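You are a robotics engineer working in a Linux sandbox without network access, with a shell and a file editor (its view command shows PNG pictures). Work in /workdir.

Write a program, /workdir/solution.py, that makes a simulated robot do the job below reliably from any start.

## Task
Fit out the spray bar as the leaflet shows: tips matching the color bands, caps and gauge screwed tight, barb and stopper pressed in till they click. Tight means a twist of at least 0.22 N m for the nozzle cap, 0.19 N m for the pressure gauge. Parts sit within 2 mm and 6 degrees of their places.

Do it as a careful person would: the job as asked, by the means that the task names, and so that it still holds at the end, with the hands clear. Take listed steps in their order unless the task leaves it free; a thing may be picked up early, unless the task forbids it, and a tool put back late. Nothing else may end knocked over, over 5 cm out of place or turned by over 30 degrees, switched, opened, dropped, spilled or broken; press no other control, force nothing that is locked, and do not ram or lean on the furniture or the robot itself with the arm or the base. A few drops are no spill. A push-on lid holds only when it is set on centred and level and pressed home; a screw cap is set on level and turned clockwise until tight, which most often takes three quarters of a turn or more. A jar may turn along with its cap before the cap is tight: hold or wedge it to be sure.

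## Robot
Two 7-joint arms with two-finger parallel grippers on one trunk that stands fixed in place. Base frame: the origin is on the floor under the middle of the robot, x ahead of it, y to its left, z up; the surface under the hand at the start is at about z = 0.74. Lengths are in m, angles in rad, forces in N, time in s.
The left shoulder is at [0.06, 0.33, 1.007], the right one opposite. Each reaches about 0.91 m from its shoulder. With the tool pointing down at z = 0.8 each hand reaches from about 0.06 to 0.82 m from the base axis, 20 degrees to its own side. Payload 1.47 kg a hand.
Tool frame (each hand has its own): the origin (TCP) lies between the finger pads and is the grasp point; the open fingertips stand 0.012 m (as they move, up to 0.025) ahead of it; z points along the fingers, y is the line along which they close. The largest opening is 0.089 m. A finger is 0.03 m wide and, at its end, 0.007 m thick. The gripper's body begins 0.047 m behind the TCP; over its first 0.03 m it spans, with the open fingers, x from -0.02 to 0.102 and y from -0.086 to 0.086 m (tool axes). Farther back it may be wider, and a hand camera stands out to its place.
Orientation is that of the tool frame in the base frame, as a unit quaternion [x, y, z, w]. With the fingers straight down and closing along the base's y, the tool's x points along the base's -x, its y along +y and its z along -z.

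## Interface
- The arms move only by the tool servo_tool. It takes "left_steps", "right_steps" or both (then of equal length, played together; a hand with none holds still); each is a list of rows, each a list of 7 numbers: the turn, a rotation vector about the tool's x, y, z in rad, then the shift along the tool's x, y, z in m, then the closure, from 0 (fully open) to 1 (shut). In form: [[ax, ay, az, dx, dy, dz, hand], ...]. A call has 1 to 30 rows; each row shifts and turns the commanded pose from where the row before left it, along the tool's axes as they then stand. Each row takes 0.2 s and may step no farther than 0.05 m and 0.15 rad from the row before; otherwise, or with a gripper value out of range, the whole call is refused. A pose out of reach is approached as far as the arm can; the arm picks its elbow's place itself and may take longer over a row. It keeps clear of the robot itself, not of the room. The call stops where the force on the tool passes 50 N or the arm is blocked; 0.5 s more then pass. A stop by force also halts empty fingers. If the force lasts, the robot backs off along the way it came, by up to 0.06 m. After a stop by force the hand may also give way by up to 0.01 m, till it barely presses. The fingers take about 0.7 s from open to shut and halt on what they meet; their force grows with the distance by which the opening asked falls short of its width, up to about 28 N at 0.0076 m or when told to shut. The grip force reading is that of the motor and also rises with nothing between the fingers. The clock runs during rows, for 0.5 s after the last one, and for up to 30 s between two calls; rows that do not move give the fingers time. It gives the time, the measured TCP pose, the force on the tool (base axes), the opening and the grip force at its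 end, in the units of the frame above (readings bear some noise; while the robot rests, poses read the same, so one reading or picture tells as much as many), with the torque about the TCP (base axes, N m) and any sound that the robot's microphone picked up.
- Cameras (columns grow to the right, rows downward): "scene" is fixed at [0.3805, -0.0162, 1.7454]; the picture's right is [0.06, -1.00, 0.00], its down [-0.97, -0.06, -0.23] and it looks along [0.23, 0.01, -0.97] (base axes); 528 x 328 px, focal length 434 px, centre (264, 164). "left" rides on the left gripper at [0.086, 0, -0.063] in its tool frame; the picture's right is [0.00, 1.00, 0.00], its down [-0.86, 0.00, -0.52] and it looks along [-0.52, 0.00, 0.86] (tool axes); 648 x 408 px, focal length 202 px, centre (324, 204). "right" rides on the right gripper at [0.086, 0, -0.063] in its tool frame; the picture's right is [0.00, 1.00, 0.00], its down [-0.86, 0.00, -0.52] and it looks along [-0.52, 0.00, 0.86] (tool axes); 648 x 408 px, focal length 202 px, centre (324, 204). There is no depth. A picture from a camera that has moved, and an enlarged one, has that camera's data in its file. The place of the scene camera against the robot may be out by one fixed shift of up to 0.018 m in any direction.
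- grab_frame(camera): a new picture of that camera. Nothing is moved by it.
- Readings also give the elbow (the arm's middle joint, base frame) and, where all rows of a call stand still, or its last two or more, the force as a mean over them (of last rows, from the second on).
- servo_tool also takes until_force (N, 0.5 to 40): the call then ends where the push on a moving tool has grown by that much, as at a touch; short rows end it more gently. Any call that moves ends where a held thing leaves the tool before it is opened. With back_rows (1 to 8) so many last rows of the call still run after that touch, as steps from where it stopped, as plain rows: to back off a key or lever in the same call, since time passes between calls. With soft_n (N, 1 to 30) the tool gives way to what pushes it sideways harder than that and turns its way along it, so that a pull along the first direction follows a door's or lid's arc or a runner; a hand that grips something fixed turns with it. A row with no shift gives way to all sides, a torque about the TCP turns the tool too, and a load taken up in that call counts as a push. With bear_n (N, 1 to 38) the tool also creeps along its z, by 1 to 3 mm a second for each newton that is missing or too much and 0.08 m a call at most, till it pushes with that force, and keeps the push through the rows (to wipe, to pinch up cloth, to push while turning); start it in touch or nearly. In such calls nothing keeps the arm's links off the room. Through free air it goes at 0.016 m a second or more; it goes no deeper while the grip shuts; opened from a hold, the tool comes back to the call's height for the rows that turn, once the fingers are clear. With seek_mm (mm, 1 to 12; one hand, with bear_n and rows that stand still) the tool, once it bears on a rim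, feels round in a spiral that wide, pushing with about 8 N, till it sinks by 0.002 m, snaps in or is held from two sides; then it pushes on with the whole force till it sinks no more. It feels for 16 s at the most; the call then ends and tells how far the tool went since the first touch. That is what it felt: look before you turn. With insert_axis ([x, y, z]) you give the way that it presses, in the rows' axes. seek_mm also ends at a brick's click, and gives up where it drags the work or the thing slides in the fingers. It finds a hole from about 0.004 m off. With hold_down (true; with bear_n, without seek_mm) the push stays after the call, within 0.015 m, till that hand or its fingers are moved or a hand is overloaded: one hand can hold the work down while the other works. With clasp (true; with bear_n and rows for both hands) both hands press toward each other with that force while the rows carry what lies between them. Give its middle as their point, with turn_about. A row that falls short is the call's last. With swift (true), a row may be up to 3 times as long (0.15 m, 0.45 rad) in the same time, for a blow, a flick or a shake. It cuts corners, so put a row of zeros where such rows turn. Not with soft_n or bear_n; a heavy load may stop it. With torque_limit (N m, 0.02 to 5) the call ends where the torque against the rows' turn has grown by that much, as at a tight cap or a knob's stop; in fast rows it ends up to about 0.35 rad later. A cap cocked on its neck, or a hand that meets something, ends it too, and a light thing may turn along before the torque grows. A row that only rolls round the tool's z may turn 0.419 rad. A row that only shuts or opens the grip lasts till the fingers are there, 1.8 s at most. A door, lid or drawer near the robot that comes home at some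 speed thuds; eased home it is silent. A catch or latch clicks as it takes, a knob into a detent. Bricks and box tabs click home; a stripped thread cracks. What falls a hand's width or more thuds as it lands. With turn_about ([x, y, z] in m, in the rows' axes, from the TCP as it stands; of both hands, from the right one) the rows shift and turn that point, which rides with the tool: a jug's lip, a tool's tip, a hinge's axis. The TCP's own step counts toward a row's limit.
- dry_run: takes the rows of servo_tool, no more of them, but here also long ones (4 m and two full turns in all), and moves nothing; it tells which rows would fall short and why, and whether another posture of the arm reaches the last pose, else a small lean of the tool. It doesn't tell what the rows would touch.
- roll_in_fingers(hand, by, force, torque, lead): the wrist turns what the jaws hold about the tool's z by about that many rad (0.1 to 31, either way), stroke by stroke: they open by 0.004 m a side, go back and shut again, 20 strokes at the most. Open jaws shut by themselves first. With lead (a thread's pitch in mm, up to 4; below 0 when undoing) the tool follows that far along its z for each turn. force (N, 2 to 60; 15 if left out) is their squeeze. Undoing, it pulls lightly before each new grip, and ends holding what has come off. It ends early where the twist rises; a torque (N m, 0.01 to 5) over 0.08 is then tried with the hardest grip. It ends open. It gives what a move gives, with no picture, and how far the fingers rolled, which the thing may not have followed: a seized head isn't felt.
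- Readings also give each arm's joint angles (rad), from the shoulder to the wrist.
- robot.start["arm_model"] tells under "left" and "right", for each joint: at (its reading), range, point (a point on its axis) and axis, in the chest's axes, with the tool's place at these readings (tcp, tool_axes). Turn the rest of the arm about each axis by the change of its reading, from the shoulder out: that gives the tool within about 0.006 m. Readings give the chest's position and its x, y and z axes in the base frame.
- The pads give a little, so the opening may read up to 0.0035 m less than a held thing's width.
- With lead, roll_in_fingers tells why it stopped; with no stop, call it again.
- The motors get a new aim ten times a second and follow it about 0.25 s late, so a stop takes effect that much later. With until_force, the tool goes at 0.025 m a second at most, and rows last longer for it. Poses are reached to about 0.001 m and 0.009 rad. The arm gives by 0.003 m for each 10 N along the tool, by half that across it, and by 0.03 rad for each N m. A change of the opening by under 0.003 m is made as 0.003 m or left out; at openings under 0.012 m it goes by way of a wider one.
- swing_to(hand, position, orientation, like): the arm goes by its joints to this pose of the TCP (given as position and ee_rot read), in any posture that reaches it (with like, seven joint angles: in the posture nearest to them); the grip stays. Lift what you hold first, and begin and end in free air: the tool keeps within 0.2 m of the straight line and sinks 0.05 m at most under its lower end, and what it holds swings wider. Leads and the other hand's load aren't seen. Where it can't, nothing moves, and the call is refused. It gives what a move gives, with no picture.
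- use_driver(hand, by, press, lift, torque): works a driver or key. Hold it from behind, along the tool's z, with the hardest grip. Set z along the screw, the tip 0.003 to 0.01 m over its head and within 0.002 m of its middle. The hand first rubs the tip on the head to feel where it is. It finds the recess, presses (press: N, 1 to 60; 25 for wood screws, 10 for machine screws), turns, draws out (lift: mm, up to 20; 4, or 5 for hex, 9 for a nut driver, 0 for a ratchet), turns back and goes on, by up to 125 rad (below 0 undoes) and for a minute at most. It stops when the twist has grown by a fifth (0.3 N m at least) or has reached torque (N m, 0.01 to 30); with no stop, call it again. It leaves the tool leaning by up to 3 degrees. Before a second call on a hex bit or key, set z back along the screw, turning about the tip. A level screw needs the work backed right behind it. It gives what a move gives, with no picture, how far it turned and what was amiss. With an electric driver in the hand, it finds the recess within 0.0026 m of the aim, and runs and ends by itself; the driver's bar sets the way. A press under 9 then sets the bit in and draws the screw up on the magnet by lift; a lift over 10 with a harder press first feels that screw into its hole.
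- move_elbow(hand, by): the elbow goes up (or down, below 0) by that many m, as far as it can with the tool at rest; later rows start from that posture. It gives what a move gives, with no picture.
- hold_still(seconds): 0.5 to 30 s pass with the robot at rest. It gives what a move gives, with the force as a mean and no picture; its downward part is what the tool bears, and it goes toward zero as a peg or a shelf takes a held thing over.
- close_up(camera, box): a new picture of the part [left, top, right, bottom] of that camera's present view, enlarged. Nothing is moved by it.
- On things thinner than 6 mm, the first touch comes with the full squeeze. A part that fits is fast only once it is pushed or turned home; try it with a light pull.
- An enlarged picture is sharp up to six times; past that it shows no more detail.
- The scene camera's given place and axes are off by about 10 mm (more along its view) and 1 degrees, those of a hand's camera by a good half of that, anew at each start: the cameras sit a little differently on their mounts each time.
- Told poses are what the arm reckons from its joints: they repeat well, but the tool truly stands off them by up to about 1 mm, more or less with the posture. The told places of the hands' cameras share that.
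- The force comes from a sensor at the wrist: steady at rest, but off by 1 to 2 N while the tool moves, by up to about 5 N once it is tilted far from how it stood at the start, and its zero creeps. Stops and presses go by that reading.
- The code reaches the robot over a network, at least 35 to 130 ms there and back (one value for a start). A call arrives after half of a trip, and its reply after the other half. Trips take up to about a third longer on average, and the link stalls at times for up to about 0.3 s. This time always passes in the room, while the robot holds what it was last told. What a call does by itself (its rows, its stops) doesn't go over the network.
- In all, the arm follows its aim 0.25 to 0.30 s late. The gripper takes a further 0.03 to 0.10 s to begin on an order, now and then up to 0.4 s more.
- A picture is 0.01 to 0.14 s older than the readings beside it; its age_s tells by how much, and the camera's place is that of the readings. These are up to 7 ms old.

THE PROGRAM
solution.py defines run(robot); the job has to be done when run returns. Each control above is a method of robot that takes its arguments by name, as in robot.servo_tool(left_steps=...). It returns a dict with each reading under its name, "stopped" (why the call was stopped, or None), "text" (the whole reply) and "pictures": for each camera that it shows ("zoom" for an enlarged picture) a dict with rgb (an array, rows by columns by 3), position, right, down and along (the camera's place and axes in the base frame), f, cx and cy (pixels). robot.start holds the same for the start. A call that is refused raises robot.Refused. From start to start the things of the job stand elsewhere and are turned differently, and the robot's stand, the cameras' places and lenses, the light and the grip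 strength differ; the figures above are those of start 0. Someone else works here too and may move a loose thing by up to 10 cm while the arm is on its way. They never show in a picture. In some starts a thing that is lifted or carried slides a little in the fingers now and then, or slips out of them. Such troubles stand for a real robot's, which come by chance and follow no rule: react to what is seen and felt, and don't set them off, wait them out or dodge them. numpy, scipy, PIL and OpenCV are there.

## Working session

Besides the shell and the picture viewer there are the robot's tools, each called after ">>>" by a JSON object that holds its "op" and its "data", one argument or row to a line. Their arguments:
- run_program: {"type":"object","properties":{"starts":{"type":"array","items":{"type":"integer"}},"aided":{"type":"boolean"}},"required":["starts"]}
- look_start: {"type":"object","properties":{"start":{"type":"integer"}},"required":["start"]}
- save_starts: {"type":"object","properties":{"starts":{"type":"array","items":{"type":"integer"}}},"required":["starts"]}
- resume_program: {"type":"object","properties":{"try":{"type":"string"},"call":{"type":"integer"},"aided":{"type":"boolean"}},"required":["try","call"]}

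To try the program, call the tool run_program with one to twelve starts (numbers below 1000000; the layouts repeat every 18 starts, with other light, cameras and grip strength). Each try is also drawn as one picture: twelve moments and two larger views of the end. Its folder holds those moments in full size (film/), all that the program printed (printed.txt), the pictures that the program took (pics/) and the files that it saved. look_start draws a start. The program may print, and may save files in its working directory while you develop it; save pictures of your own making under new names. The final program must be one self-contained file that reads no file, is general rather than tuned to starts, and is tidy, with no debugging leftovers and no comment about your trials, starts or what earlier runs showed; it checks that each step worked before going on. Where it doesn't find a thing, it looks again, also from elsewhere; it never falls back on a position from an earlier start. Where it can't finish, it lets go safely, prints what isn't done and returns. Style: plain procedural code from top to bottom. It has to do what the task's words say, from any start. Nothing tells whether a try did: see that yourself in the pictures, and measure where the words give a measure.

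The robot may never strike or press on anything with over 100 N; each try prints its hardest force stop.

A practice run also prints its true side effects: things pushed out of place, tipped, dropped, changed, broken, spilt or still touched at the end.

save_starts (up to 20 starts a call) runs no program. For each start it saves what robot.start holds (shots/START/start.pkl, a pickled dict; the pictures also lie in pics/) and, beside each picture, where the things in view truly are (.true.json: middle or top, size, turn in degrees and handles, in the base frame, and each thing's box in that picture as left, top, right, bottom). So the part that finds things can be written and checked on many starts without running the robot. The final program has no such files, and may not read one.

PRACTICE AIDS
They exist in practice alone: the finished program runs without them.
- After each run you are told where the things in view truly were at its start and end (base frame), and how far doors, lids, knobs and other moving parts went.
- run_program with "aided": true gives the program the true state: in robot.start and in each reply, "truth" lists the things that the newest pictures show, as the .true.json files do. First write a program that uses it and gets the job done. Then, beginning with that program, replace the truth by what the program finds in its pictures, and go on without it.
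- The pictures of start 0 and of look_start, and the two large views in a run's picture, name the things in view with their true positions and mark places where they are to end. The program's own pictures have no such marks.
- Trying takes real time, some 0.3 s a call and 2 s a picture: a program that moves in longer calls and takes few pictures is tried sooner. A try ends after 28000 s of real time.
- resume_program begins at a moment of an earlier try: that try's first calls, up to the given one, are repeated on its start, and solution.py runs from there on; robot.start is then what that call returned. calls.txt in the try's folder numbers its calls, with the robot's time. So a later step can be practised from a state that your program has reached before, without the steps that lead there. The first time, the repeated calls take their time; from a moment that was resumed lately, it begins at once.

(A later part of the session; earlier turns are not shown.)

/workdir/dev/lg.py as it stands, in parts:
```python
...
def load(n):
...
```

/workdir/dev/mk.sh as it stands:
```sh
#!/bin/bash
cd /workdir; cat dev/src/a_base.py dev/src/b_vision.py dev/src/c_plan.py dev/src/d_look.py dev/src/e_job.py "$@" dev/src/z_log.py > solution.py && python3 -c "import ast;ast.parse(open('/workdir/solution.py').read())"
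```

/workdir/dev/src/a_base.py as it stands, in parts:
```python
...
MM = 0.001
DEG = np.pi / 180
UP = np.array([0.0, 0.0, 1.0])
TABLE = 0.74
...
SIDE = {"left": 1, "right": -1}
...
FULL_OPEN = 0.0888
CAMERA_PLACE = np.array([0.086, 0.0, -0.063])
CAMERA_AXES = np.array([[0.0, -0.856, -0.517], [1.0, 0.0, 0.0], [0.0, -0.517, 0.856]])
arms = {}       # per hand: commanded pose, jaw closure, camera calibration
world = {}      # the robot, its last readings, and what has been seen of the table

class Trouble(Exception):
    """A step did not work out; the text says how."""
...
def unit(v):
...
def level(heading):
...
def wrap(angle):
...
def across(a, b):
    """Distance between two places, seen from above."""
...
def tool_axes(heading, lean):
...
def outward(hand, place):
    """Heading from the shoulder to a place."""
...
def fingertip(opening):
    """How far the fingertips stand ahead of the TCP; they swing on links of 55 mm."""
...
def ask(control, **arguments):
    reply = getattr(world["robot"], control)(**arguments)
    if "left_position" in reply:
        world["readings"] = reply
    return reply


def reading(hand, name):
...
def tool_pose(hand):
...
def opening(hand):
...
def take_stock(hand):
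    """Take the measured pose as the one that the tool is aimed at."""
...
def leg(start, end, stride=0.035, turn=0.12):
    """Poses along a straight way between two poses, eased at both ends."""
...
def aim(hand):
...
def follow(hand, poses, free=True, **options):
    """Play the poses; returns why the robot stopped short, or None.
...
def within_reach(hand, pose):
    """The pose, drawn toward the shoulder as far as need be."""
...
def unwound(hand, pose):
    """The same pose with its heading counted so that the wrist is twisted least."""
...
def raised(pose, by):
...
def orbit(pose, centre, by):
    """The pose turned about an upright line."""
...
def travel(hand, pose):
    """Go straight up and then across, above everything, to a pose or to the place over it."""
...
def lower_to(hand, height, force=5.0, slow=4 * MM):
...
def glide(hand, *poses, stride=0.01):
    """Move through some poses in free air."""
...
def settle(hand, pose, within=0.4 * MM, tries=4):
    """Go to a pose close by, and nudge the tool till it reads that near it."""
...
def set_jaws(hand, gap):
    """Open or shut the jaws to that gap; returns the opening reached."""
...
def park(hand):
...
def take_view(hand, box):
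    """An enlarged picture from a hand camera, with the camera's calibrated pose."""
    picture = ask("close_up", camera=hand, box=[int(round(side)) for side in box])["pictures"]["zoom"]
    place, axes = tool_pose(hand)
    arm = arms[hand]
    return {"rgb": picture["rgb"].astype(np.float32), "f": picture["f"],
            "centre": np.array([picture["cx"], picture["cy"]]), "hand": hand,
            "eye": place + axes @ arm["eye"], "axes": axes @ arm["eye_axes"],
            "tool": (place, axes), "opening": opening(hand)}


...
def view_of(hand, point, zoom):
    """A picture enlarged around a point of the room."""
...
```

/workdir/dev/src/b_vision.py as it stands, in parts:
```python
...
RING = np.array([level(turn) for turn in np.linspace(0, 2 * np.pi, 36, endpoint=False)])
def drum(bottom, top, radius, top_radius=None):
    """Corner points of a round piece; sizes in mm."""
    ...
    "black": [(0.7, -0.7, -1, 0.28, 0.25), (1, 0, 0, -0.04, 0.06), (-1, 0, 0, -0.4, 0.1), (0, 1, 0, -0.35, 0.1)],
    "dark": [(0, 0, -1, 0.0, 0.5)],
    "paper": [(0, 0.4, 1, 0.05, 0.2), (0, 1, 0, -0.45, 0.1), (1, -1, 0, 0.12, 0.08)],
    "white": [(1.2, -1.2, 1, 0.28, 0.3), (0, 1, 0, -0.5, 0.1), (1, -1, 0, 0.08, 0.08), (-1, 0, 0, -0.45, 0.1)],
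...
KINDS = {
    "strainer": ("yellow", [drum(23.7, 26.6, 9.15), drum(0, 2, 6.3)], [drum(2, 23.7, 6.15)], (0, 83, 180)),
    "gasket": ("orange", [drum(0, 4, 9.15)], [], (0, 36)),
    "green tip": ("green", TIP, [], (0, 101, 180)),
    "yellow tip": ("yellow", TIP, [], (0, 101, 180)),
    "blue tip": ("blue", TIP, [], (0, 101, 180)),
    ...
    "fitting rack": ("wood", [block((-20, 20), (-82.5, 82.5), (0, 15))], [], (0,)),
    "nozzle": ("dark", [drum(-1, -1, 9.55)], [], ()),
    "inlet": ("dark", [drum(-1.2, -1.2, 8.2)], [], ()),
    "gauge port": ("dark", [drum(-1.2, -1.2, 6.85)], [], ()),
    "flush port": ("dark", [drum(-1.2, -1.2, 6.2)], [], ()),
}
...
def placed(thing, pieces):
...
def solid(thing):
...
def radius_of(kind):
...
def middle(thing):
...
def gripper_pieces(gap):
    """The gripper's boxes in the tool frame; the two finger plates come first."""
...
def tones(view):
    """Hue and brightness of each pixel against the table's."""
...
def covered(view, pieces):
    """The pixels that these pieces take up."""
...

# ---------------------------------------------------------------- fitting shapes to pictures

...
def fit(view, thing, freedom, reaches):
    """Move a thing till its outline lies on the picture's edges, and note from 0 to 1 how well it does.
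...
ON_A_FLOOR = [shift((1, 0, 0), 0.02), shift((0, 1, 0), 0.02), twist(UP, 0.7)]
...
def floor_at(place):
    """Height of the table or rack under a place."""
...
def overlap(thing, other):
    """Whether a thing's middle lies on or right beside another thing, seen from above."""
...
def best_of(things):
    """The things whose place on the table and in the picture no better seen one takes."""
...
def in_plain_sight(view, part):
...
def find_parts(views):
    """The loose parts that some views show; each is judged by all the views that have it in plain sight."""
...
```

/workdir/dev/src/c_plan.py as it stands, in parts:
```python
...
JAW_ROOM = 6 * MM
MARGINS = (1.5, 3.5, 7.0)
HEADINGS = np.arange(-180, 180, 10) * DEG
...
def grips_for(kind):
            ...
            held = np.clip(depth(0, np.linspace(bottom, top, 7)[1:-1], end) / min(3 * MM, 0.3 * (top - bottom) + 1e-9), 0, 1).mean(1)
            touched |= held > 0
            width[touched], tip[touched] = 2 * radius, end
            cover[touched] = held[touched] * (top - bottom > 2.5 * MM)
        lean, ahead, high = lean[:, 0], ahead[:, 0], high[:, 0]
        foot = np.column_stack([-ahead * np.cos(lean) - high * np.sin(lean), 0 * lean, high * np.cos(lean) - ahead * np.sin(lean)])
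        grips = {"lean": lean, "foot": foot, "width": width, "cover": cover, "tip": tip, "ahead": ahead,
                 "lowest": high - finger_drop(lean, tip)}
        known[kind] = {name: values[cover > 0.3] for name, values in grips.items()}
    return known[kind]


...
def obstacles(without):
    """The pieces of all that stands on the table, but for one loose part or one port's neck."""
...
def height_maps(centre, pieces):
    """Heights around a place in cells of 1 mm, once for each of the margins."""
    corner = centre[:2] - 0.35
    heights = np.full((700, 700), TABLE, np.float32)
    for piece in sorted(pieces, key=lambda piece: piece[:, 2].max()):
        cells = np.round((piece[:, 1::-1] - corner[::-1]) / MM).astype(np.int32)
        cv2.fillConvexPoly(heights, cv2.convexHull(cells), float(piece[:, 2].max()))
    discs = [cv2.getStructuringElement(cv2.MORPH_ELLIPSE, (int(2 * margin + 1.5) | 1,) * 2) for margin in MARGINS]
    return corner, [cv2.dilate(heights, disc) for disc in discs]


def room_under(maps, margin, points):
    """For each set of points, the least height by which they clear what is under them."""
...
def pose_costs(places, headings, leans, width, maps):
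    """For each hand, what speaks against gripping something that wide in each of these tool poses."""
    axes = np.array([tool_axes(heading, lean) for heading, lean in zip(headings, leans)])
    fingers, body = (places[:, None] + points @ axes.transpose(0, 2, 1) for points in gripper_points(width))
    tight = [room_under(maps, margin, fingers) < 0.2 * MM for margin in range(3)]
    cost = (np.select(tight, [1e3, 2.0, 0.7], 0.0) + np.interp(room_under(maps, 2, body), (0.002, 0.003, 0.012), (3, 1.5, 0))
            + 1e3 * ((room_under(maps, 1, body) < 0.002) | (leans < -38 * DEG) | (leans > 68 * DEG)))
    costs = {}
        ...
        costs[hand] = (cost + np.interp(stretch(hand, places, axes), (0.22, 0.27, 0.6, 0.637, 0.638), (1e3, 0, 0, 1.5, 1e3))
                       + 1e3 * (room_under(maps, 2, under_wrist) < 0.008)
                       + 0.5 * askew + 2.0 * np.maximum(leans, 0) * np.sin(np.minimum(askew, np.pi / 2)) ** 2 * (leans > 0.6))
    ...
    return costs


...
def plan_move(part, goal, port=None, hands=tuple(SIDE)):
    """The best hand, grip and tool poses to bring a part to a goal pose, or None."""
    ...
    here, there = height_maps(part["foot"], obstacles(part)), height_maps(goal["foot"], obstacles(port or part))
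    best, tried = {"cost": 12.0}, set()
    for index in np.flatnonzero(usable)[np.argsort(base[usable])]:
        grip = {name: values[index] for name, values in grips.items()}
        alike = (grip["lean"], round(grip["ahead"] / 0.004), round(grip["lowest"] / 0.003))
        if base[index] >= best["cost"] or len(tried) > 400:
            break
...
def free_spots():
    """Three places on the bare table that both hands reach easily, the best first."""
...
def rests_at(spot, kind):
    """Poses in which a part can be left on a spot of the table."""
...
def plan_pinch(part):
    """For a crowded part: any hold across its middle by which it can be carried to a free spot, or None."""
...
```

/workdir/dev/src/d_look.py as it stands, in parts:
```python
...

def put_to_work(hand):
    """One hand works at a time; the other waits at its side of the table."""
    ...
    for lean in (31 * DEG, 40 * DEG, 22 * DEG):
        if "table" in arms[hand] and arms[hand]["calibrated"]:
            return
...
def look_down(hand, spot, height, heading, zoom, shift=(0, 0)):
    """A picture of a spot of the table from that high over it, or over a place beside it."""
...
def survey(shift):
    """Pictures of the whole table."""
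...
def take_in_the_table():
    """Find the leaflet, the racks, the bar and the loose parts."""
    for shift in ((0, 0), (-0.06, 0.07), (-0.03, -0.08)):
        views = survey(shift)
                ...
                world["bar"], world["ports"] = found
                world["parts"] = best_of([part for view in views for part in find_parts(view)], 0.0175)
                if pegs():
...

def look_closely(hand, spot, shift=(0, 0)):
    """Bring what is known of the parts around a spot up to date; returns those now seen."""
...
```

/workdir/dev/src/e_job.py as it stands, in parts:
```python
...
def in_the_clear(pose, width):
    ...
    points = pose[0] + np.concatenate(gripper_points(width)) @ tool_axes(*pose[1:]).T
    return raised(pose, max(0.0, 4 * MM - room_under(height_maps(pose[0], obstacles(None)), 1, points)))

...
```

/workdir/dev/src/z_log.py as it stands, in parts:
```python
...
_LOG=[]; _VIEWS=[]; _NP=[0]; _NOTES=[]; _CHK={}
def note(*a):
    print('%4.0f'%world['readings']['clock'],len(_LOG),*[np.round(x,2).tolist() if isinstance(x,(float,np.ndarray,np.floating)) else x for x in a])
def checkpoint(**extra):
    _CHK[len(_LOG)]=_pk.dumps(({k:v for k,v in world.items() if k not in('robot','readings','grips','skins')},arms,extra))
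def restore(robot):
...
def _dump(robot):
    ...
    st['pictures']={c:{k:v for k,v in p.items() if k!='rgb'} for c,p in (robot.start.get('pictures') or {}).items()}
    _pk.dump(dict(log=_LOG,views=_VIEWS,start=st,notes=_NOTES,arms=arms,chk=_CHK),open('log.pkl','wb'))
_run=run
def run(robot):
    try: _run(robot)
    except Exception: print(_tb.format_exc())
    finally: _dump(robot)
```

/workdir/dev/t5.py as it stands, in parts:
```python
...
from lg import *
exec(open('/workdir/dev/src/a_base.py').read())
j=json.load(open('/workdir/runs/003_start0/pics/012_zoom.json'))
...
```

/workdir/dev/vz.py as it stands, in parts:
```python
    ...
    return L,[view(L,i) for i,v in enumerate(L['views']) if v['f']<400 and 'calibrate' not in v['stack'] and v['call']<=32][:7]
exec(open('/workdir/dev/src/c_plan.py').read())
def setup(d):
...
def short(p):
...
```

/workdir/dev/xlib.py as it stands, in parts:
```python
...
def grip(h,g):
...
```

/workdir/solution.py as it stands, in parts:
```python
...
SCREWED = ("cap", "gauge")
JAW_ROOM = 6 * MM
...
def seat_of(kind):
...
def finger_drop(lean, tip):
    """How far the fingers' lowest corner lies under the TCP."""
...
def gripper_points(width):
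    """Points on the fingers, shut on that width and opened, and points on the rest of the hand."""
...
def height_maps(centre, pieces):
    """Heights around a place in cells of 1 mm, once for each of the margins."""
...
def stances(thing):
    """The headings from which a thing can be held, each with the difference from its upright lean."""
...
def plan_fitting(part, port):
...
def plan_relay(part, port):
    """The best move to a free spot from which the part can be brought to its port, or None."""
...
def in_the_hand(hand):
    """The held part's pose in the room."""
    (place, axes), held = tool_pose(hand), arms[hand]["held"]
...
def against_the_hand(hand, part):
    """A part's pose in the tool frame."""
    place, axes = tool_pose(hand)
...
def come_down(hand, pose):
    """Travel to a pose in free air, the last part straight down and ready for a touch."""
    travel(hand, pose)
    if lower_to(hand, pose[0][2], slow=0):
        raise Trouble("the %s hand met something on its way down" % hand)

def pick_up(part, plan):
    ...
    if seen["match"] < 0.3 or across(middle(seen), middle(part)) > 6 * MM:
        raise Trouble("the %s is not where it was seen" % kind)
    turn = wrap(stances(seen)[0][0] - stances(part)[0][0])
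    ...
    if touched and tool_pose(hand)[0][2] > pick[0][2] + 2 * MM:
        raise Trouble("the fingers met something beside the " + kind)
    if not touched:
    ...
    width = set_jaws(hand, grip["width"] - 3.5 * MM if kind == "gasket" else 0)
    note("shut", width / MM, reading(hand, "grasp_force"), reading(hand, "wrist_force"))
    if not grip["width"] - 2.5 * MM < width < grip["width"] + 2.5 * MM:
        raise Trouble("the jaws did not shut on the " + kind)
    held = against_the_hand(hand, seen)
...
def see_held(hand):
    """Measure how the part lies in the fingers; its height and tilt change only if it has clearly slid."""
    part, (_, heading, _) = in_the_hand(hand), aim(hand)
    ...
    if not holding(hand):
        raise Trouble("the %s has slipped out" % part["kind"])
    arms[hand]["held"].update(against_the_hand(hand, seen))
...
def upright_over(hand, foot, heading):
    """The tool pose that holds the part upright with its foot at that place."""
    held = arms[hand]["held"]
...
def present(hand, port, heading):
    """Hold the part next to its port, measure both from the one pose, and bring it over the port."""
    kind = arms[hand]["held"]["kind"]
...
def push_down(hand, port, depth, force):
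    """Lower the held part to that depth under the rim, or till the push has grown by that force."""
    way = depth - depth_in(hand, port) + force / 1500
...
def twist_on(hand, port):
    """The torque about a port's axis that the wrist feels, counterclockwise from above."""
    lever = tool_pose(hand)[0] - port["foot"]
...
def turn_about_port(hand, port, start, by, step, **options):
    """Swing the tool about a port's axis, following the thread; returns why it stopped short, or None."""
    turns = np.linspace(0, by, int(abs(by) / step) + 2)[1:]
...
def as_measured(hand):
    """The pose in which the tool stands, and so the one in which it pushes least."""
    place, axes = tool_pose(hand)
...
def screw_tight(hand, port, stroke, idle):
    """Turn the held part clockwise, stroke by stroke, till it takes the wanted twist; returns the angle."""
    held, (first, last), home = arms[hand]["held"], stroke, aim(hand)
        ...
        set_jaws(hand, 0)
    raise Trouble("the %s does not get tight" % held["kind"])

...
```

```bash
cd /workdir && python3 - <<'EOF'
p='dev/src/c_plan.py'; s=open(p).read()
s=s.replace("MARGINS = (1.5, 3.5, 7.0)","MARGINS = (0, 2, 4, 7)")
s=s.replace("(int(2 * margin + 1.5) | 1,) * 2","(2 * margin + 1,) * 2")
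s=s.replace("for margin in range(3)]","for margin in range(4)]")
s=s.replace("np.select(tight, [1e3, 2.0, 0.7], 0.0) + np.interp(room_under(maps, 2, body)","np.select(tight, [1e3, 5.0, 2.0, 0.7], 0.0) + np.interp(room_under(maps, 3, body)")
s=s.replace("1e3 * ((room_under(maps, 1, body) < 0.002)","1e3 * ((room_under(maps, 2, body) < 0.002)")
s=s.replace("room_under(maps, 2, under_wrist)","room_under(maps, 3, under_wrist)")
s=s.replace("values[cover > 0.3]","values[cover > 0.2]").replace('''best, tried = {"cost": 12.0}, set()''','''best, tried = {"cost": 15.0}, set()''')
s=s.replace("len(tried) > 400","len(tried) > 900").replace('''round(grip["ahead"] / 0.004)''','''round(grip["ahead"] / (0.004 if grip["cover"] > 0.6 else 0.002))''')
open(p,'w').write(s)
p='dev/src/e_job.py'; s=open(p).read()
s=s.replace("obstacles(None)), 1, points)","obstacles(None)), 2, points)")
open(p,'w').write(s)
EOF
cat > dev/t16.py <<'EOF'
exec(open('/workdir/dev/vz.py').read())
D=pickle.load(open('/workdir/dev/layouts.pkl','rb')); world.update(D[12]); arms.update({h:{'failed':[]} for h in SIDE})
part=[p for p in world['parts'] if p['kind']=='yellow tip'][0]
for y in (0.061,0.062,0.063,0.0645):
  for x in (0.778,0.779,0.780):
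    part['foot'][:2]=x,y; t=time.time(); rest=next(rests_at(free_spots()[0],'yellow tip'))
    print(x,y,short(plan_move(part,rest)),'%.1fs'%(time.time()-t))
EOF
python3 dev/t16.py
```

```text
0.778 0.061 l c7.9 lean 15/15/15 head 10/-30 ahead -18 low 4.6 w 13 cov 0.20 str 120 4.6s
0.779 0.061 l c9.3 lean 25/25/25 head 10/-30 ahead -20 low 0.6 w 13 cov 0.25 str 120 4.2s
0.78 0.061 l c11.0 lean 15/15/15 head 10/-30 ahead -18 low 4.6 w 13 cov 0.20 str 120 4.0s
0.778 0.062 l c7.9 lean 15/15/15 head 10/-30 ahead -18 low 4.6 w 13 cov 0.20 str 120 4.2s
0.779 0.062 l c9.3 lean 25/25/25 head 10/-30 ahead -20 low 0.6 w 13 cov 0.25 str 120 4.4s
0.78 0.062 l c11.0 lean 15/15/15 head 10/-30 ahead -18 low 4.6 w 13 cov 0.20 str 120 4.7s
0.778 0.063 l c7.9 lean 15/15/15 head 10/-30 ahead -18 low 4.6 w 13 cov 0.20 str 120 4.6s
0.779 0.063 l c9.3 lean 25/25/25 head 10/-30 ahead -20 low 0.6 w 13 cov 0.25 str 120 4.4s
0.78 0.063 l c11.0 lean 15/15/15 head 10/-30 ahead -18 low 4.6 w 13 cov 0.20 str 120 4.4s
0.778 0.0645 l c7.9 lean 15/15/15 head 10/-30 ahead -18 low 4.6 w 13 cov 0.20 str 120 4.4s
0.779 0.0645 l c9.3 lean 25/25/25 head 10/-30 ahead -20 low 0.6 w 13 cov 0.25 str 120 4.4s
0.78 0.0645 l c10.9 lean 15/15/15 head 10/-30 ahead -18 low 4.6 w 13 cov 0.20 str 120 4.3s
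```

```bash
cd /workdir && cat runs/011_start0/printed.txt | cut -c1-170 | head -40; cat runs/015_start0/printed.txt | cut -c1-150 | tail -32; python3 - <<'EOF'
import sys; sys.path.insert(0,'/workdir/dev')
from lg import *
L=load(16); print([k for k in L['log'][-1][2]]); print([r['text'][-400:] for c,a,r in L['log'] if r.get('stopped')][-1])
print(set(k for c,a,r in L['log'] for k in r)-set(L['log'][0][2]))
EOF
```

```text
   54 32 PLAN strainer [587.27, -13.49, 740.0] right 0.31 [30.0, 30.0, 30.0, 30.0] 19.95 0.0
   60 35 hover strainer [0.15, 2.39, 0.0] 0.9
   64 37 down False [-0.82, -0.5, -1.1] [-0.2, -0.1, 0.5]
   67 40 shut 18.5 28.3 [-0.2, -0.4, 0.6]
   74 44 held strainer [-0.7, -0.21, 1.03] 2.44 0.61 18.5
   74 45 port nozzle [0.05, 1.65, 0.0] 0.81 [-0.1, -0.36, -3.96]
   81 51 near False [0.01, 0.11, 2.79]
   86 52 in True [-0.71, -0.52, -14.3] [-0.3, -0.4, 0.1] clock: 85.5
left_position: [0.4206, 0.5, 0.9998]
left_ee_rot: [0.981, 0.172, 0.086, -0.014]
left_wrist_force: [-0.2, -0.4, 0.1]
left_wrist_torque: [0.06, -0.01, 0.01]
left_gripper_width: 0.0888
left_g
  100 60 PLAN gasket [589.03, 169.92, 755.0] right 5.37 [60.0, 30.0, 30.0, 30.0] -1.05 0.0
  114 64 hover gasket [-0.36, 0.69, 0.0] 0.98
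  118 66 down False [-0.97, 0.09, -0.9] [0.3, -0.4, 0.3]
  121 69 shut 18.2 8.2 [0.0, -0.2, 0.4]
  128 73 held gasket [-0.26, -0.01, 1.61] -0.6 0.98 18.2
  128 74 port nozzle [0.58, -0.03, 0.0] 0.55 [-0.13, -0.45, -3.53]
  134 78 near False [-0.07, -0.01, 2.6]
  139 83 in False [-0.18, -0.29, 1.1] [0.1, -0.5, 0.3] 
  145 89 PLAN green tip [616.69, 114.57, 740.0] right 1.44 [40.0, 30.0, 30.0, 30.0] 6.0 0.0
  152 92 hover green tip [0.53, 2.38, 0.0] 0.92
  156 94 down False [-1.42, 0.04, -1.5] [-0.2, 0.3, 0.6]
  159 97 shut 12.9 27.9 [-0.1, -0.3, 0.3]
  166 101 held green tip [-0.02, -0.06, 0.75] 1.81 0.91 12.9
  166 102 port nozzle [0.19, 0.35, 0.0] 0.9 [-0.06, -0.49, -3.88]
  172 106 near False [-0.3, -0.18, 2.77]
  174 107 in True [-0.53, 0.17, 0.17] [0.5, 0.1, 0.7] clock: 173.5
left_position: [0.4198, 0.4999, 1.0]
left_ee_rot: [0.981, 0.173, 0.085, -0.012]
left_wrist_force: [-0.4, 0.0, 0.4]
left_wrist_torque: [0.01, -0.04, -0.01]
left_gripper_width: 0.0888
left_
  188 114 PLAN cap [659.62, 33.41, 740.0] left 3.02 [0.0, 10.0, -20.0, 10.0] 1.6 -6.0
  195 117 hover cap [-0.43, 0.36, -0.0] 0.73
  200 119 down False [0.01, -1.67, 4.4] [-0.4, -0.2, 0.2]
  204 124 shut 34.0 27.2 [-0.3, -0.1, 0.8]
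 440 41 turn [-0.25, 1.91, -13.9] -69.75 [-1.3, 4.8, 0.3] 0.06 
 447 44 back [-1.77, -1.1, -16.7] 50.2 [-4.5, 2.0, 1.1] -0.08 
 453 45 turn [-0.19, 2.74, -16.91] -69.68 [-0.7, 3.5, 0.6] 0.06 
 459 48 back [-1.8, -1.16, -19.4] 50.19 [-5.3, 1.9, 2.9] -0.06 
 465 49 turn [-0.6, 3.02, -19.51] -69.72 [-2.5, 3.5, 1.5] 0.07 
 472 52 back [-1.82, -0.84, -23.1] 50.3 [-4.4, 1.6, 1.2] -0.06 
 478 53 turn [-0.38, 2.85, -23.0] -69.54 [0.2, 3.8, 0.1] 0.05 
 485 56 back [-1.37, -0.67, -26.9] 50.33 [-1.6, 2.5, 0.6] -0.06 
 491 57 turn [-0.28, 2.21, -27.01] -69.72 [0.9, 4.0, 0.1] 0.08 
 499 60 back [-1.47, -0.57, -30.4] 50.27 [-1.6, 2.5, 0.7] -0.05 
 500 61 step [-1.47, -0.49, -30.4] 48.84 [-2.6, 2.4, 0.0] 0.0 
 501 62 step [-1.6, -0.52, -30.4] 47.37 [-3.1, 1.7, -0.5] 0.03 
 502 63 step [-1.61, -0.4, -30.4] 45.73 [-3.2, 1.9, -0.4] 0.03 
 504 64 step [-1.72, -0.36, -30.4] 44.48 [-2.9, 2.3, -0.6] 0.02 
 505 65 step [-1.7, -0.44, -30.4] 42.92 [-3.2, 2.9, -0.4] 0.01 
 506 66 step [-1.8, -0.38, -30.5] 41.15 [-3.4, 2.5, 0.0] 0.0 
 507 67 step [-1.9, -0.4, -30.5] 39.72 [-3.5, 2.3, -0.3] 0.01 
 508 68 step [-1.97, -0.44, -30.5] 38.34 [-6.6, 2.8, 0.2] 0.01 
 510 69 step [-2.06, -0.33, -30.5] 36.85 [-5.8, 2.1, 0.8] 0.03 
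 511 70 step [-1.97, -0.28, -30.5] 35.24 [-5.6, 2.4, 0.3] 0.01 
Traceback (most recent call last):
  File "solution.py", line 1305, in run
    try: _run(robot)
         ~~~~^^^^^^^
  File "solution.py", line 1262, in run
    plan,_=fetch(kind,port); hand=plan['hand']
           ~~~~~^^^^^^^^^^^
  File "solution.py", line 1218, in fetch
    part=min([p for p in look_closely(plan['hand'],middle(part)) if p['kind']==kind],key=lambda p:across(p['foot'],part['foot']))
                                      ~~~~^^^^^^^^
TypeError: 'NoneType' object is not subscriptable

['stopped', 'text', '3.00 times; it has an f, cx and cy of its own', '_pics', '_n']
, 3.06, 0.689, -2.351]
right_elbow: [0.2069, -0.1269, 1.168]
right joints allow a turn about the tool's z of: [5.411, -1.92]
chest position: [-0.0001, -0.0001, 1.007]
chest axes: [[1.0, 0.0, 0.0001], [0.0, 1.0, 0.0], [-0.0001, 0.0, 1.0]]
stopped in row 29 (right hand): the force on the tool changed by as much as was asked; the commanded pose now lies on the row's line, as far along as the tool got
{'2.31 times; it has an f, cx and cy of its own', 'stopped in row 14 (right hand)', '6.00 times; it has an f, cx and cy of its own', 'right_mean force', '_n', 'stopped in row 9 (left hand)', 'stopped in row 29 (right hand)', 'stopped in row 4 (right hand)', 'stopped in row 6 (right hand)', '3.00 times; it has an f, cx and cy of its own', 'left_mean force', '2.29 times; it has an f, cx and cy of its own', "right joints allow a turn about the tool's z of", '4.98 times; it has an f, cx and cy of its own', '3.49 times; it has an f, cx and cy of its own', 'stopped in row 5 (right hand)'}
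```

```bash
cd /workdir && cat > dev/src/e_job.py <<'EOF'


# ---------------------------------------------------------------- taking and carrying

def in_the_hand(hand):
    """The held part's pose in the room."""
    (place, axes), held = tool_pose(hand), arms[hand]["held"]
    return {"kind": held["kind"], "foot": place + axes @ held["foot"], "axes": axes @ held["axes"]}


def against_the_hand(hand, part):
    """A part's pose in the tool frame."""
    place, axes = tool_pose(hand)
    return {"kind": part["kind"], "foot": (part["foot"] - place) @ axes, "axes": axes.T @ part["axes"]}


def holding(hand):
    held = arms[hand]["held"]
    return held is not None and held["width"] - 2.2 * MM < opening(hand) < held["width"] + 4 * MM


def jaw_gap(hand):
    return round(opening(hand) if arms[hand]["held"] else FULL_OPEN * (1 - arms[hand]["closure"]), 3)


def load(hand):
    """The pieces of the held part in the tool frame."""
    return solid(arms[hand]["held"]) if arms[hand]["held"] else []


def in_the_clear(hand, start, end):
    """Both poses, raised to one height at which the hand and its load clear all between them."""
    points = np.concatenate(list(gripper_points(jaw_gap(hand))) + load(hand))
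    maps = height_maps(start[0], obstacles(None))
    height = max(place[2] + max(0.0, 4 * MM - room_under(maps, 2, place + points @ tool_axes(heading, lean).T))
                 for place, heading, lean in [start] + leg(start, end, 0.008))
    return [raised(pose, height - pose[0][2]) for pose in (start, end)]


def stand_back(hand, pose, target, size):
    """The pose drawn back so that the camera sees a target past the fingers, from as straight above as it can."""
    place, heading, lean = pose
    axes, ahead = tool_axes(heading, lean), level(heading)
    eye, near = place + axes @ CAMERA_PLACE, place + np.concatenate(gripper_pieces(jaw_gap(hand))[:2] + load(hand)) @ axes.T
    drop = eye[2] - target[2]
    shadows = eye + (near - eye) * drop / (eye[2] - near[:, 2:])
    wanted = max((shadows @ ahead).max() + size, eye @ ahead - drop * np.tan(max(0, 6 * DEG - lean)))
    return within_reach(hand, (place - ahead * (wanted - target @ ahead), heading, lean))


def come_down(hand, pose):
    """Travel to a pose in free air, the last part straight down and ready for a touch."""
    travel(hand, pose)
    if lower_to(hand, pose[0][2], 6.0, 0):
        raise Trouble("the %s hand met something on its way down" % hand)


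def grasp(part, plan):
    """Look at a part once more from close by, and shut the fingers on it as planned."""
    hand, grip, kind = plan["hand"], plan["grip"], part["kind"]
    arms[hand]["closure"] = 1 - (grip["width"] + JAW_ROOM) / FULL_OPEN
    pick = unwound(hand, plan["pick"])
    corner, size = pick[0][2] - finger_drop(pick[2], grip["tip"]), np.ptp(np.concatenate(solid(part))[:, :2], axis=0).max()
    above = raised(pick, max(0.02, TABLE + 0.045 - corner))
    lookout, above = in_the_clear(hand, stand_back(hand, above, middle(part), size / 2 + 4 * MM), above)
    come_down(hand, lookout)
    seen = fit(view_of(hand, middle(part), 3 if size > 0.025 else 4.5), part, ON_A_FLOOR, (4, 2, 1, 0.6))
    note("hover", kind, (middle(seen) - middle(part)) / MM, seen["match"])
    if seen["match"] < 0.3 or across(middle(seen), middle(part)) > 5 * MM:
        raise Trouble("the %s is not where it was seen" % kind)
    turn = wrap(stances(seen)[0][0] - stances(part)[0][0])
    pick = orbit((pick[0] + seen["foot"] - part["foot"], *pick[1:]), seen["foot"], turn)
    settle(hand, raised(pick, above[0][2] - pick[0][2]), 0.6 * MM, 3)
    on_the_floor = corner < floor_at(middle(part)) + MM and kind == "gasket"
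    touched = lower_to(hand, pick[0][2] - 4 * MM * on_the_floor, 4.0, 4 * MM + 4 * MM * on_the_floor)
    note("down", touched, (tool_pose(hand)[0] - pick[0]) / MM, reading(hand, "wrist_force"))
    if touched and tool_pose(hand)[0][2] > pick[0][2] + 2 * MM:
        raise Trouble("the fingers met something beside the " + kind)
    if not touched and not on_the_floor:
        settle(hand, pick, 0.7 * MM, 3)
    width = set_jaws(hand, grip["width"] - 4.5 * MM if kind == "gasket" else 0)
    note("shut", width / MM, reading(hand, "grasp_force"), reading(hand, "wrist_force"))
    if not (0.4 * grip["width"] if "loose" in grip else grip["width"] - 2.5 * MM) < width < grip["width"] + 2.5 * MM:
        raise Trouble("the jaws did not shut on the " + kind)
    held = against_the_hand(hand, seen)
    if "loose" not in grip:
        axis = unit(held["axes"][:, 2] * (1, 0, 1))
        held.update(foot=held["foot"] * (1, 0, 1), axes=np.column_stack([np.cross((0, 1, 0), axis), (0, 1, 0), axis]))
    arms[hand]["held"] = dict(held, width=width)


def pick_up(part, plan):
    """Grip a part and lift it; a stance that fails is shunned from then on."""
    hand = plan["hand"]
    put_to_work(hand)
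    try:
        grasp(part, plan)
        world["parts"] = [other for other in world["parts"] if other is not part]
        glide(hand, raised(aim(hand), 0.02), stride=0.005)
        if not holding(hand):
            raise Trouble("the %s did not come up with the fingers" % part["kind"])
    except Trouble:
        arms[hand]["failed"].append(plan["pick"])
        part["close"] = False
        raise


def see_held(hand):
    """Measure how the part lies in the fingers; its height and tilt change only if it has clearly slid."""
    part, (_, heading, _) = in_the_hand(hand), aim(hand)
    size = radius_of(part["kind"])
    view = view_of(hand, middle(part), 2.5 if size > 0.0125 else 3.5 if size > 0.01 else 5)
    sideways = level(heading + np.pi / 2)
    flat = [shift(level(heading), 0.004), shift(sideways, 0.002)]
    still = fit(view, part, flat, (3, 1.5, 0.8, 0.4))
    slid = fit(view, part, flat + [shift(UP, 0.005), twist(sideways, 8 * DEG)], (5, 3, 1.5, 0.8, 0.4))
    tilt = (slid["axes"][:, 2] - part["axes"][:, 2]) @ level(heading)
    note("held", part["kind"], ((still["foot"] - part["foot"]) @ tool_axes(heading, 0) / MM)[:2], still["match"], "slid", (slid["foot"] - part["foot"]) @ tool_axes(heading, 0) * (1, 1, -1) / MM, np.degrees(tilt), slid["match"], opening(hand) / MM)
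    clearly = abs(slid["foot"][2] - part["foot"][2]) > 2.5 * MM or abs(tilt) > 3 * DEG
    seen = slid if clearly and slid["match"] > still["match"] + 0.05 else still
    if not holding(hand):
        raise Trouble("the %s has slipped out" % part["kind"])
    arms[hand]["held"].update(against_the_hand(hand, seen))


def upright_over(hand, foot, heading):
    """The tool pose that holds the part upright with its foot at that place."""
    held = arms[hand]["held"]
    lean = np.arctan2(held["axes"][0, 2], -held["axes"][2, 2])
    return foot - tool_axes(heading, lean) @ held["foot"], heading, lean


def let_go(hand):
    set_jaws(hand, min(FULL_OPEN, opening(hand) + JAW_ROOM))
    arms[hand]["held"] = None
    glide(hand, raised(aim(hand), 0.03), stride=0.008)


def set_down(hand, rest, put):
    """Leave the held part on the table, to be looked at anew."""
    come_down(hand, raised(put, 0.025))
    if rest["axes"][2, 2] > 0.99 and rest["kind"] in ("strainer", "gauge", "barb", "stopper"):
        see_held(hand)
        glide(hand, upright_over(hand, in_the_hand(hand)["foot"], aim(hand)[1]))
    lower_to(hand, aim(hand)[0][2] - (np.concatenate(solid(in_the_hand(hand)))[:, 2].min() - TABLE) - 6 * MM, 3.0, 12 * MM)
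    note("set", (in_the_hand(hand)["foot"] - rest["foot"]) / MM, reading(hand, "wrist_force"))
    world["parts"].append(dict(in_the_hand(hand), agreed=1.0, close=False))
    let_go(hand)


# ---------------------------------------------------------------- putting parts into ports

def see_port(view, port):
    """Find a port's bore, darker or more coloured than its rim, and move the known bar to match."""
    rim = covered(view, placed(port, [drum(0, 0, 13)])) & ~covered(view, placed(port, [drum(0, 0, 9.5)]))
    off = tones(view) - np.median(tones(view)[rim], 0)
    view["bore"] = view["bore", ] = (np.hypot(off[..., 0], off[..., 1]) - off[..., 2] - 0.05) / 0.5
    tries = [fit(view, dict(port, foot=port["foot"] + start), ON_A_FLOOR[:2], (2.5, 1.5, 0.8, 0.4))
             for start in np.r_[RING[:1] * 0, RING[::6] * 2.5 * MM]]
    seen = max(tries, key=lambda seen: seen["match"])
    moved = seen["foot"] - port["foot"]
    note("port", port["kind"], (moved / MM)[:2], seen["match"])
    if seen["match"] > 0.35:
        for thing in [world["bar"]] + world["ports"] + [part for other in world["ports"] for part in other["holds"]]:
            thing["foot"] = thing["foot"] + moved
    return seen["match"] > 0.35


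def present(hand, port, heading):
    """Hold the part next to its port, measure both from the one pose, and bring it over the port."""
    over = UP * (0.022 if arms[hand]["held"]["kind"] == "cap" else 0.008)
    pose = unwound(hand, upright_over(hand, port["foot"] + over, heading))
    lookout, above = in_the_clear(hand, stand_back(hand, pose, port["foot"], 14 * MM), pose)
    come_down(hand, lookout)
    see_held(hand)
    see_port(view_of(hand, port["foot"], 6), port)
    pose = upright_over(hand, port["foot"] + over, aim(hand)[1])
    if abs(pose[2] - lookout[2]) > 12 * DEG:
        raise Trouble("the %s has turned in the fingers" % arms[hand]["held"]["kind"])
    glide(hand, raised(pose, max(0, above[0][2] - pose[0][2])))
    settle(hand, pose)


def depth_in(hand, port):
    return port["foot"][2] - in_the_hand(hand)["foot"][2]


def finger_room(hand, port):
    """How far the fingers' lowest corner is over a port's rim."""
    return tool_pose(hand)[0][2] - finger_drop(aim(hand)[2], fingertip(opening(hand))) - port["foot"][2]


def push_down(hand, port, depth, force, slow=5 * MM):
    """Lower the held part to that depth under the rim, or till the push has grown by that force."""
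    return lower_to(hand, aim(hand)[0][2] - (depth - depth_in(hand, port)) - force / 2500, force, slow + force / 2500)


def feed(hand, port, enough, depth, force):
    """Lower the held part into the port; where it stops short of deep enough, try all around."""
    start = aim(hand)
    for offset in np.r_[RING[:1] * 0, RING[::6] * 1.8 * MM, RING[::4] * 3.4 * MM]:
        if offset.any():
            glide(hand, raised(aim(hand), 2.5 * MM))
            settle(hand, (np.r_[(start[0] + offset)[:2], aim(hand)[0][2]], *start[1:]), 0.6 * MM, 1)
        touched = push_down(hand, port, depth, force, depth + 2 * MM)
        note("feed", offset[:2] / MM, touched, depth_in(hand, port) / MM, finger_room(hand, port) / MM, (in_the_hand(hand)["foot"] - port["foot"])[:2] / MM, reading(hand, "wrist_force"))
        if not holding(hand):
            break
        if depth_in(hand, port) > enough:
            return
    raise Trouble("the %s does not go into its port" % arms[hand]["held"]["kind"])


def tamp(hand, port, top, force):
    """Press on what is in a port with the edge of the shut fingertips; returns how far over that top they stopped."""
    heading, lean = aim(hand)[1], np.clip(aim(hand)[2], 30 * DEG, 45 * DEG)
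    edge = tool_axes(heading, lean) @ (-14.5 * MM, 0, fingertip(0) - MM)
    pose = (port["foot"] + UP * top - edge + UP * MM, heading, lean)
    arms[hand]["closure"] = 1.0
    glide(hand, raised(pose, max(0.012, aim(hand)[0][2] - pose[0][2])))
    settle(hand, raised(pose, 0.012), 0.6 * MM, 2)
    lower_to(hand, pose[0][2] - 3 * MM - force / 2500, force, 8 * MM + force / 2500)
    over = tool_pose(hand)[0][2] - pose[0][2]
    note("tamp", over / MM, (tool_pose(hand)[0] - pose[0])[:2] / MM, reading(hand, "wrist_force"), world["heard"])
    glide(hand, raised(aim(hand), 0.02))
    return over


def seated(port, kind):
    return {"kind": kind, "foot": port["foot"] - UP * seat_of(kind)[0], "axes": np.eye(3)}


def height_of(kind):
    return max(piece[:, 2].max() for piece in KINDS[kind][1] + KINDS[kind][2])


def sits_well(hand, port, kind):
    """Whether a look from straight above shows the part upright in the middle of its port."""
    top = port["foot"] + UP * max(0, height_of(kind) - seat_of(kind)[0])
    place, heading, lean = aim(hand)
    pose = (np.r_[place[:2], top[2] + 0.012 + finger_drop(lean, fingertip(opening(hand)))], heading, lean)
    start, lookout = in_the_clear(hand, aim(hand), stand_back(hand, pose, top, 14 * MM))
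    glide(hand, start, lookout)
    view = view_of(hand, top, 6)
    see_port(view, port)
    part = seated(port, kind)
    seen = fit(view, part, [shift((1, 0, 0), 0.002), shift((0, 1, 0), 0.002), shift(UP, 0.003)], (2, 1, 0.6, 0.4))
    note("sits", kind, (seen["foot"] - part["foot"]) / MM, seen["match"])
    return seen["match"] > 0.3 and across(seen["foot"], part["foot"]) < 1.5 * MM


def drop_in(hand, port, kind):
    """Put a strainer, gasket or tip on its seat in a nozzle."""
    depth, room = seat_of(kind)[0], finger_room(hand, port) + depth_in(hand, port)
    if kind == "strainer":
        feed(hand, port, min(13 * MM, room - 3 * MM), min(depth, room) - 2.5 * MM, 5.0)
    elif kind == "gasket":
        feed(hand, port, room - 2.5 * MM, room + MM, 4.0)
    else:
        feed(hand, port, depth - 1.4 * MM, depth + MM, 9.0)
    let_go(hand)
    well = sits_well(hand, port, kind)
    if kind == "gasket" or not well:
        tamp(hand, port, height_of(kind) - depth, 9.0)
        well = sits_well(hand, port, kind)
    if not well:
        raise Trouble("the %s does not sit in its nozzle" % kind)


def press_in(hand, port, kind):
    """Press the barb or the stopper in till it clicks."""
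    depth = seat_of(kind)[0]
    feed(hand, port, 4 * MM, depth, 6.0)
    world["heard"] = ""
    push_down(hand, port, depth + 2 * MM, 38.0, depth)
    note("press", depth_in(hand, port) / MM, finger_room(hand, port) / MM, reading(hand, "wrist_force"), opening(hand) / MM, world["heard"])
    let_go(hand)
    tamp(hand, port, height_of(kind) - depth, 39.0)
    sits_well(hand, port, kind)


# ---------------------------------------------------------------- screwing

PITCH = 1.45 * MM / (2 * np.pi)
TIGHT = {"cap": 0.35, "gauge": 0.32}


def twist_on(hand, port):
    """The torque about a port's axis that the wrist feels, counterclockwise from above."""
    lever = tool_pose(hand)[0] - port["foot"]
    return (reading(hand, "wrist_torque") + np.cross(lever, reading(hand, "wrist_force")))[2]


def turn_about_port(hand, port, start, by, step, **options):
    """Swing the tool about a port's axis, following the thread; returns why it stopped short, or None."""
    turns = np.linspace(0, by, int(abs(by) / step) + 2)[1:]
    return follow(hand, [raised(orbit(start, port["foot"], turn), turn * PITCH) for turn in turns], **options)


def as_measured(hand):
    """The pose in which the tool stands, and so the one in which it pushes least."""
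    place, axes = tool_pose(hand)
    return place, aim(hand)[1] + wrap(np.arctan2(axes[0, 1], -axes[1, 1]) - aim(hand)[1]), aim(hand)[2]


def screw_tight(hand, port, stroke, idle):
    """Turn the held part clockwise, stroke by stroke, till it takes the wanted twist; returns the angle."""
    held, (first, last), home = arms[hand]["held"], stroke, aim(hand)
    turned = 0.0
    while turned < 8 * 2 * np.pi:
        start = as_measured(hand)
        stopped = turn_about_port(hand, port, raised(start, -2.5 * MM * (turned < 2 * np.pi)), last - start[1], 0.1, free=False, torque_limit=0.14)
        note("turn", np.degrees(turned + start[1] - as_measured(hand)[1]), (tool_pose(hand)[0] - home[0])[2] / MM, reading(hand, "wrist_force"), twist_on(hand, port) - idle, opening(hand) / MM, bool(stopped))
        while stopped and aim(hand)[1] > last - 10 * DEG:
            follow(hand, [orbit(aim(hand), port["foot"], -1.5 * DEG)] * 2, free=False)
            twist = twist_on(hand, port) - idle
            if twist > TIGHT[held["kind"]]:
                note("tight", np.degrees(turned + start[1] - aim(hand)[1]), twist, depth_in(hand, port) / MM, world["heard"])
                return turned + start[1] - aim(hand)[1]
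        turned += start[1] - aim(hand)[1]
        set_jaws(hand, held["width"] + 9 * MM)
        regrip = raised(orbit(home, port["foot"], first - home[1]), -turned * PITCH)
        follow(hand, [orbit(regrip, port["foot"], turn) for turn in np.linspace(aim(hand)[1] - first, 0, 18)[1:]])
        settle(hand, regrip, MM, 1)
        set_jaws(hand, 0)
    raise Trouble("the %s does not get tight" % held["kind"])


def screw_in(hand, port, kind, plan):
    """Set the cap or the gauge on its thread and turn it tight."""
    idle, depth = twist_on(hand, port), seat_of(kind)[0]
    feed(hand, port, 7 * MM if kind == "cap" else 4 * MM, depth + MM, 5.0)
    stroke = np.array(plan["stroke"]) + aim(hand)[1] - plan["put"][1]
    screw_tight(hand, port, stroke, idle)
    let_go(hand)


# ---------------------------------------------------------------- the job

def best_plan(kind, port):
    """The known part of that kind that is best taken next, and the plan to fit it or to move it to a better place."""
    wanted = sum(1 for other_kind, other in steps() if other_kind == kind and not is_fitted(kind, other))
    parts = sorted((part for part in world["parts"] if part["kind"] == kind), key=lambda part: -part["agreed"])[:wanted]
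    parts.sort(key=lambda part: (middle(part) - port["foot"]) @ (port["foot"] - world["ports"][6]["foot"]), reverse=True)
    choices = []
    for part in parts:
        choices.append((part, plan_fitting(part, port) or {"cost": np.inf}))
        if choices[-1][1]["cost"] < 4:
            break
    part, plan = min(choices, key=lambda choice: choice[1]["cost"], default=(None, None))
    if part is None or not part.get("close") or plan["cost"] < 4:
        return part, plan
    for part, _ in sorted(choices, key=lambda choice: choice[0] is not part):
        relay = plan_relay(part, port) or plan_pinch(part)
        if relay and relay["cost"] + 0.5 < plan["cost"]:
            return part, relay
        if "hand" in plan:
            break
    return part, plan


def choose(kind, port):
    """A closely seen part of that kind with its plan; looks over the table again if none is known."""
    for shift in SURVEYS:
        for _ in range(8):
            part, plan = best_plan(kind, port)
            if part is None:
                break
            if part.get("close"):
                if "hand" not in plan:
                    raise Trouble("no way was found to take the " + kind)
                return part, plan
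            look_closely(plan.get("hand", "left" if middle(part)[1] > 0 else "right"), part)
        world["parts"] = find_parts(survey(shift))
    raise Trouble("no %s was found" % kind)


def make_safe():
    """After a mishap: put down what a hand still holds, or open it, and raise it."""
    hand = world["at work"]
    take_stock(hand)
    if holding(hand):
        glide(hand, raised(aim(hand), 0.02), stride=0.005)
        part, spot = in_the_hand(hand), free_spots()[0]
        move = np.r_[spot - middle(part)[:2], TABLE - np.concatenate(solid(part))[:, 2].min()]
        heading = outward(hand, np.r_[spot, 0])
        put = orbit((aim(hand)[0] + move, *aim(hand)[1:]), np.r_[spot, 0], heading - aim(hand)[1])
        set_down(hand, dict(part, foot=part["foot"] + move), put)
    else:
        let_go(hand)


def steps():
    """The kinds of part with their ports, in the leaflet's order."""
    inlet, gauge_port, *nozzles, flush_port = world["ports"]
    return ([("strainer", port) for port in nozzles] + [("gasket", port) for port in nozzles]
            + [(port["band"] + " tip", port) for port in nozzles] + [("cap", port) for port in nozzles]
            + [("gauge", gauge_port), ("barb", inlet), ("stopper", flush_port)])


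def is_fitted(kind, port):
    return any(part["kind"] == kind for part in port["holds"])


def fit_part(kind, port):
    """Bring one part to its port and fix it there, starting afresh after a mishap."""
    for _ in range(6):
        part, plan = choose(kind, port)
        hand = plan["hand"]
        note("PLAN", kind, middle(part)[:2] / MM, "relay" * ("rest" in plan), hand, plan["cost"], np.degrees([plan["pick"][1], plan["pick"][2], plan["put"][1], plan["put"][2]]), plan["grip"].get("lowest", 0) / MM, plan["grip"].get("ahead", 0) / MM)
        try:
            pick_up(part, plan)
            if "rest" in plan:
                set_down(hand, plan["rest"], unwound(hand, plan["put"]))
                continue
            present(hand, port, plan["stroke"][0] if kind in SCREWED and False else plan["put"][1])
            if kind in SCREWED:
                screw_in(hand, port, kind, plan)
            elif port["kind"] == "nozzle":
                drop_in(hand, port, kind)
            else:
                press_in(hand, port, kind)
            port["holds"].append(seated(port, kind))
            return
        except Trouble as trouble:
            note("TROUBLE", trouble)
            make_safe()
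    raise Trouble("the %s could not be fitted" % kind)


def begin(robot):
    world.update({"robot": robot, "readings": robot.start, "at work": None, "heard": ""})
    for hand in SIDE:
        lens = robot.start["pictures"][hand]
        arms[hand] = {"aim": (None, -np.pi * SIDE[hand], 0.0), "closure": 0.0, "held": None, "failed": [],
                      "eye": CAMERA_PLACE, "eye_axes": CAMERA_AXES, "calibrated": False,
                      "lens": {"f": lens["f"], "centre": np.array([lens["cx"], lens["cy"]]), "size": np.array(lens["rgb"].shape[1::-1])}}
        take_stock(hand)
    put_to_work("left")
    take_in_the_table()


def do_the_job():
    for kind, port in steps():
        if not is_fitted(kind, port):
            checkpoint(tag=kind)
            fit_part(kind, port)


def run(robot):
    try:
        begin(robot)
        do_the_job()
    except Trouble as trouble:
        print("Stopped:", trouble)
    for hand in SIDE:
        park(hand)
EOF
python3 - <<'EOF'
p='/workdir/dev/src/d_look.py'; s=open(p).read()
s=s.replace('''if "table" in arms[hand] and arms[hand]["calibrated"]:''','''if arms[hand]["calibrated"]:''')
s=s.replace('''    for shift in ((0, 0), (-0.06, 0.07), (-0.03, -0.08)):''','''    for shift in SURVEYS:''')
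s=s.replace('''def put_to_work(hand):''','''SURVEYS = ((0, 0), (-0.06, 0.07), (0.04, -0.08))


def put_to_work(hand):''')
s=s.replace('''best_of([part for view in views for part in find_parts(view)], 0.0175)''','''find_parts(views + [front])''')
a=s.index('def look_closely(')
s=s[:a]+'''def look_closely(hand, part):
    """Bring what is known of a part and its neighbours up to date, by two views from close by."""
    spot = middle(part)
    aside = np.array([-0.05 * (spot[0] < world["bar"]["foot"][0]), 0.07 * SIDE[hand]])
    views = [look_down(hand, spot, 0.25, outward(hand, spot), 2.3, shift) for shift in (aside, (0, 0))]
    seen = [dict(new, close=across(middle(new), spot) < 0.1 and in_plain_sight(views[1], new) or overlap(new, part))
            for new in find_parts(views)]
    world["parts"] = seen + [old for old in world["parts"] if old is not part and not in_plain_sight(views[1], old)
                             and not any(overlap(old, new) for new in seen)]
    note("close", [(new["kind"], round(new["agreed"], 2)) for new in seen if across(middle(new), spot) < 0.015])
'''
open(p,'w').write(s)
p='/workdir/dev/src/a_base.py'; s=open(p).read()
s=s.replace('''        world["readings"] = reply
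    return reply''','''        world["readings"] = reply
        world["heard"] += "".join(line for line in reply["text"].split("\\n") if "sound" in line or "click" in line or "hear" in line)
    return reply''')
open(p,'w').write(s)
p='/workdir/dev/src/b_vision.py'; s=open(p).read()
for k in ('"nozzle"','"inlet"','"gauge port"','"flush port"'): s=s.replace(k+': ("dark"',k+': ("bore"')
s=s.replace('''    "dark": [(0, 0, -1, 0.0, 0.5)],\n''','')
open(p,'w').write(s)
p='/workdir/dev/src/z_log.py'; s=open(p).read()
s=s.replace('''def note(*a):
    print('%4.0f'%world['readings']['clock'],len(_LOG),*[np.round(x,2).tolist() if isinstance(x,(float,np.ndarray,np.floating)) else x for x in a])''','''def note(*a):
    _NOTES.append(' '.join(str(x) for x in ['%4.0f'%world['readings']['clock'],len(_LOG)]+[(np.round(x,2 if np.ndim(x)==0 else 1)+0.0).tolist() if isinstance(x,(float,np.ndarray,np.floating)) else x for x in a]))
    if a[0]=='TROUBLE': print(_NOTES[-1][:150])''')
s=s.replace("open('log.pkl','wb'))","open('log.pkl','wb')); open('notes.txt','w').write('\\n'.join(_NOTES)+'\\n')")
s=s.replace("except Exception: print(_tb.format_exc())","except Exception: print(_tb.format_exc()[-700:])")
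open(p,'w').write(s)
EOF
cat > dev/xr.py <<'EOF'

def begin(robot):
    restore(robot)
EOF
dev/mk.sh && python3 -m pyflakes solution.py 2>/dev/null | head
```

```text
(no output)
```

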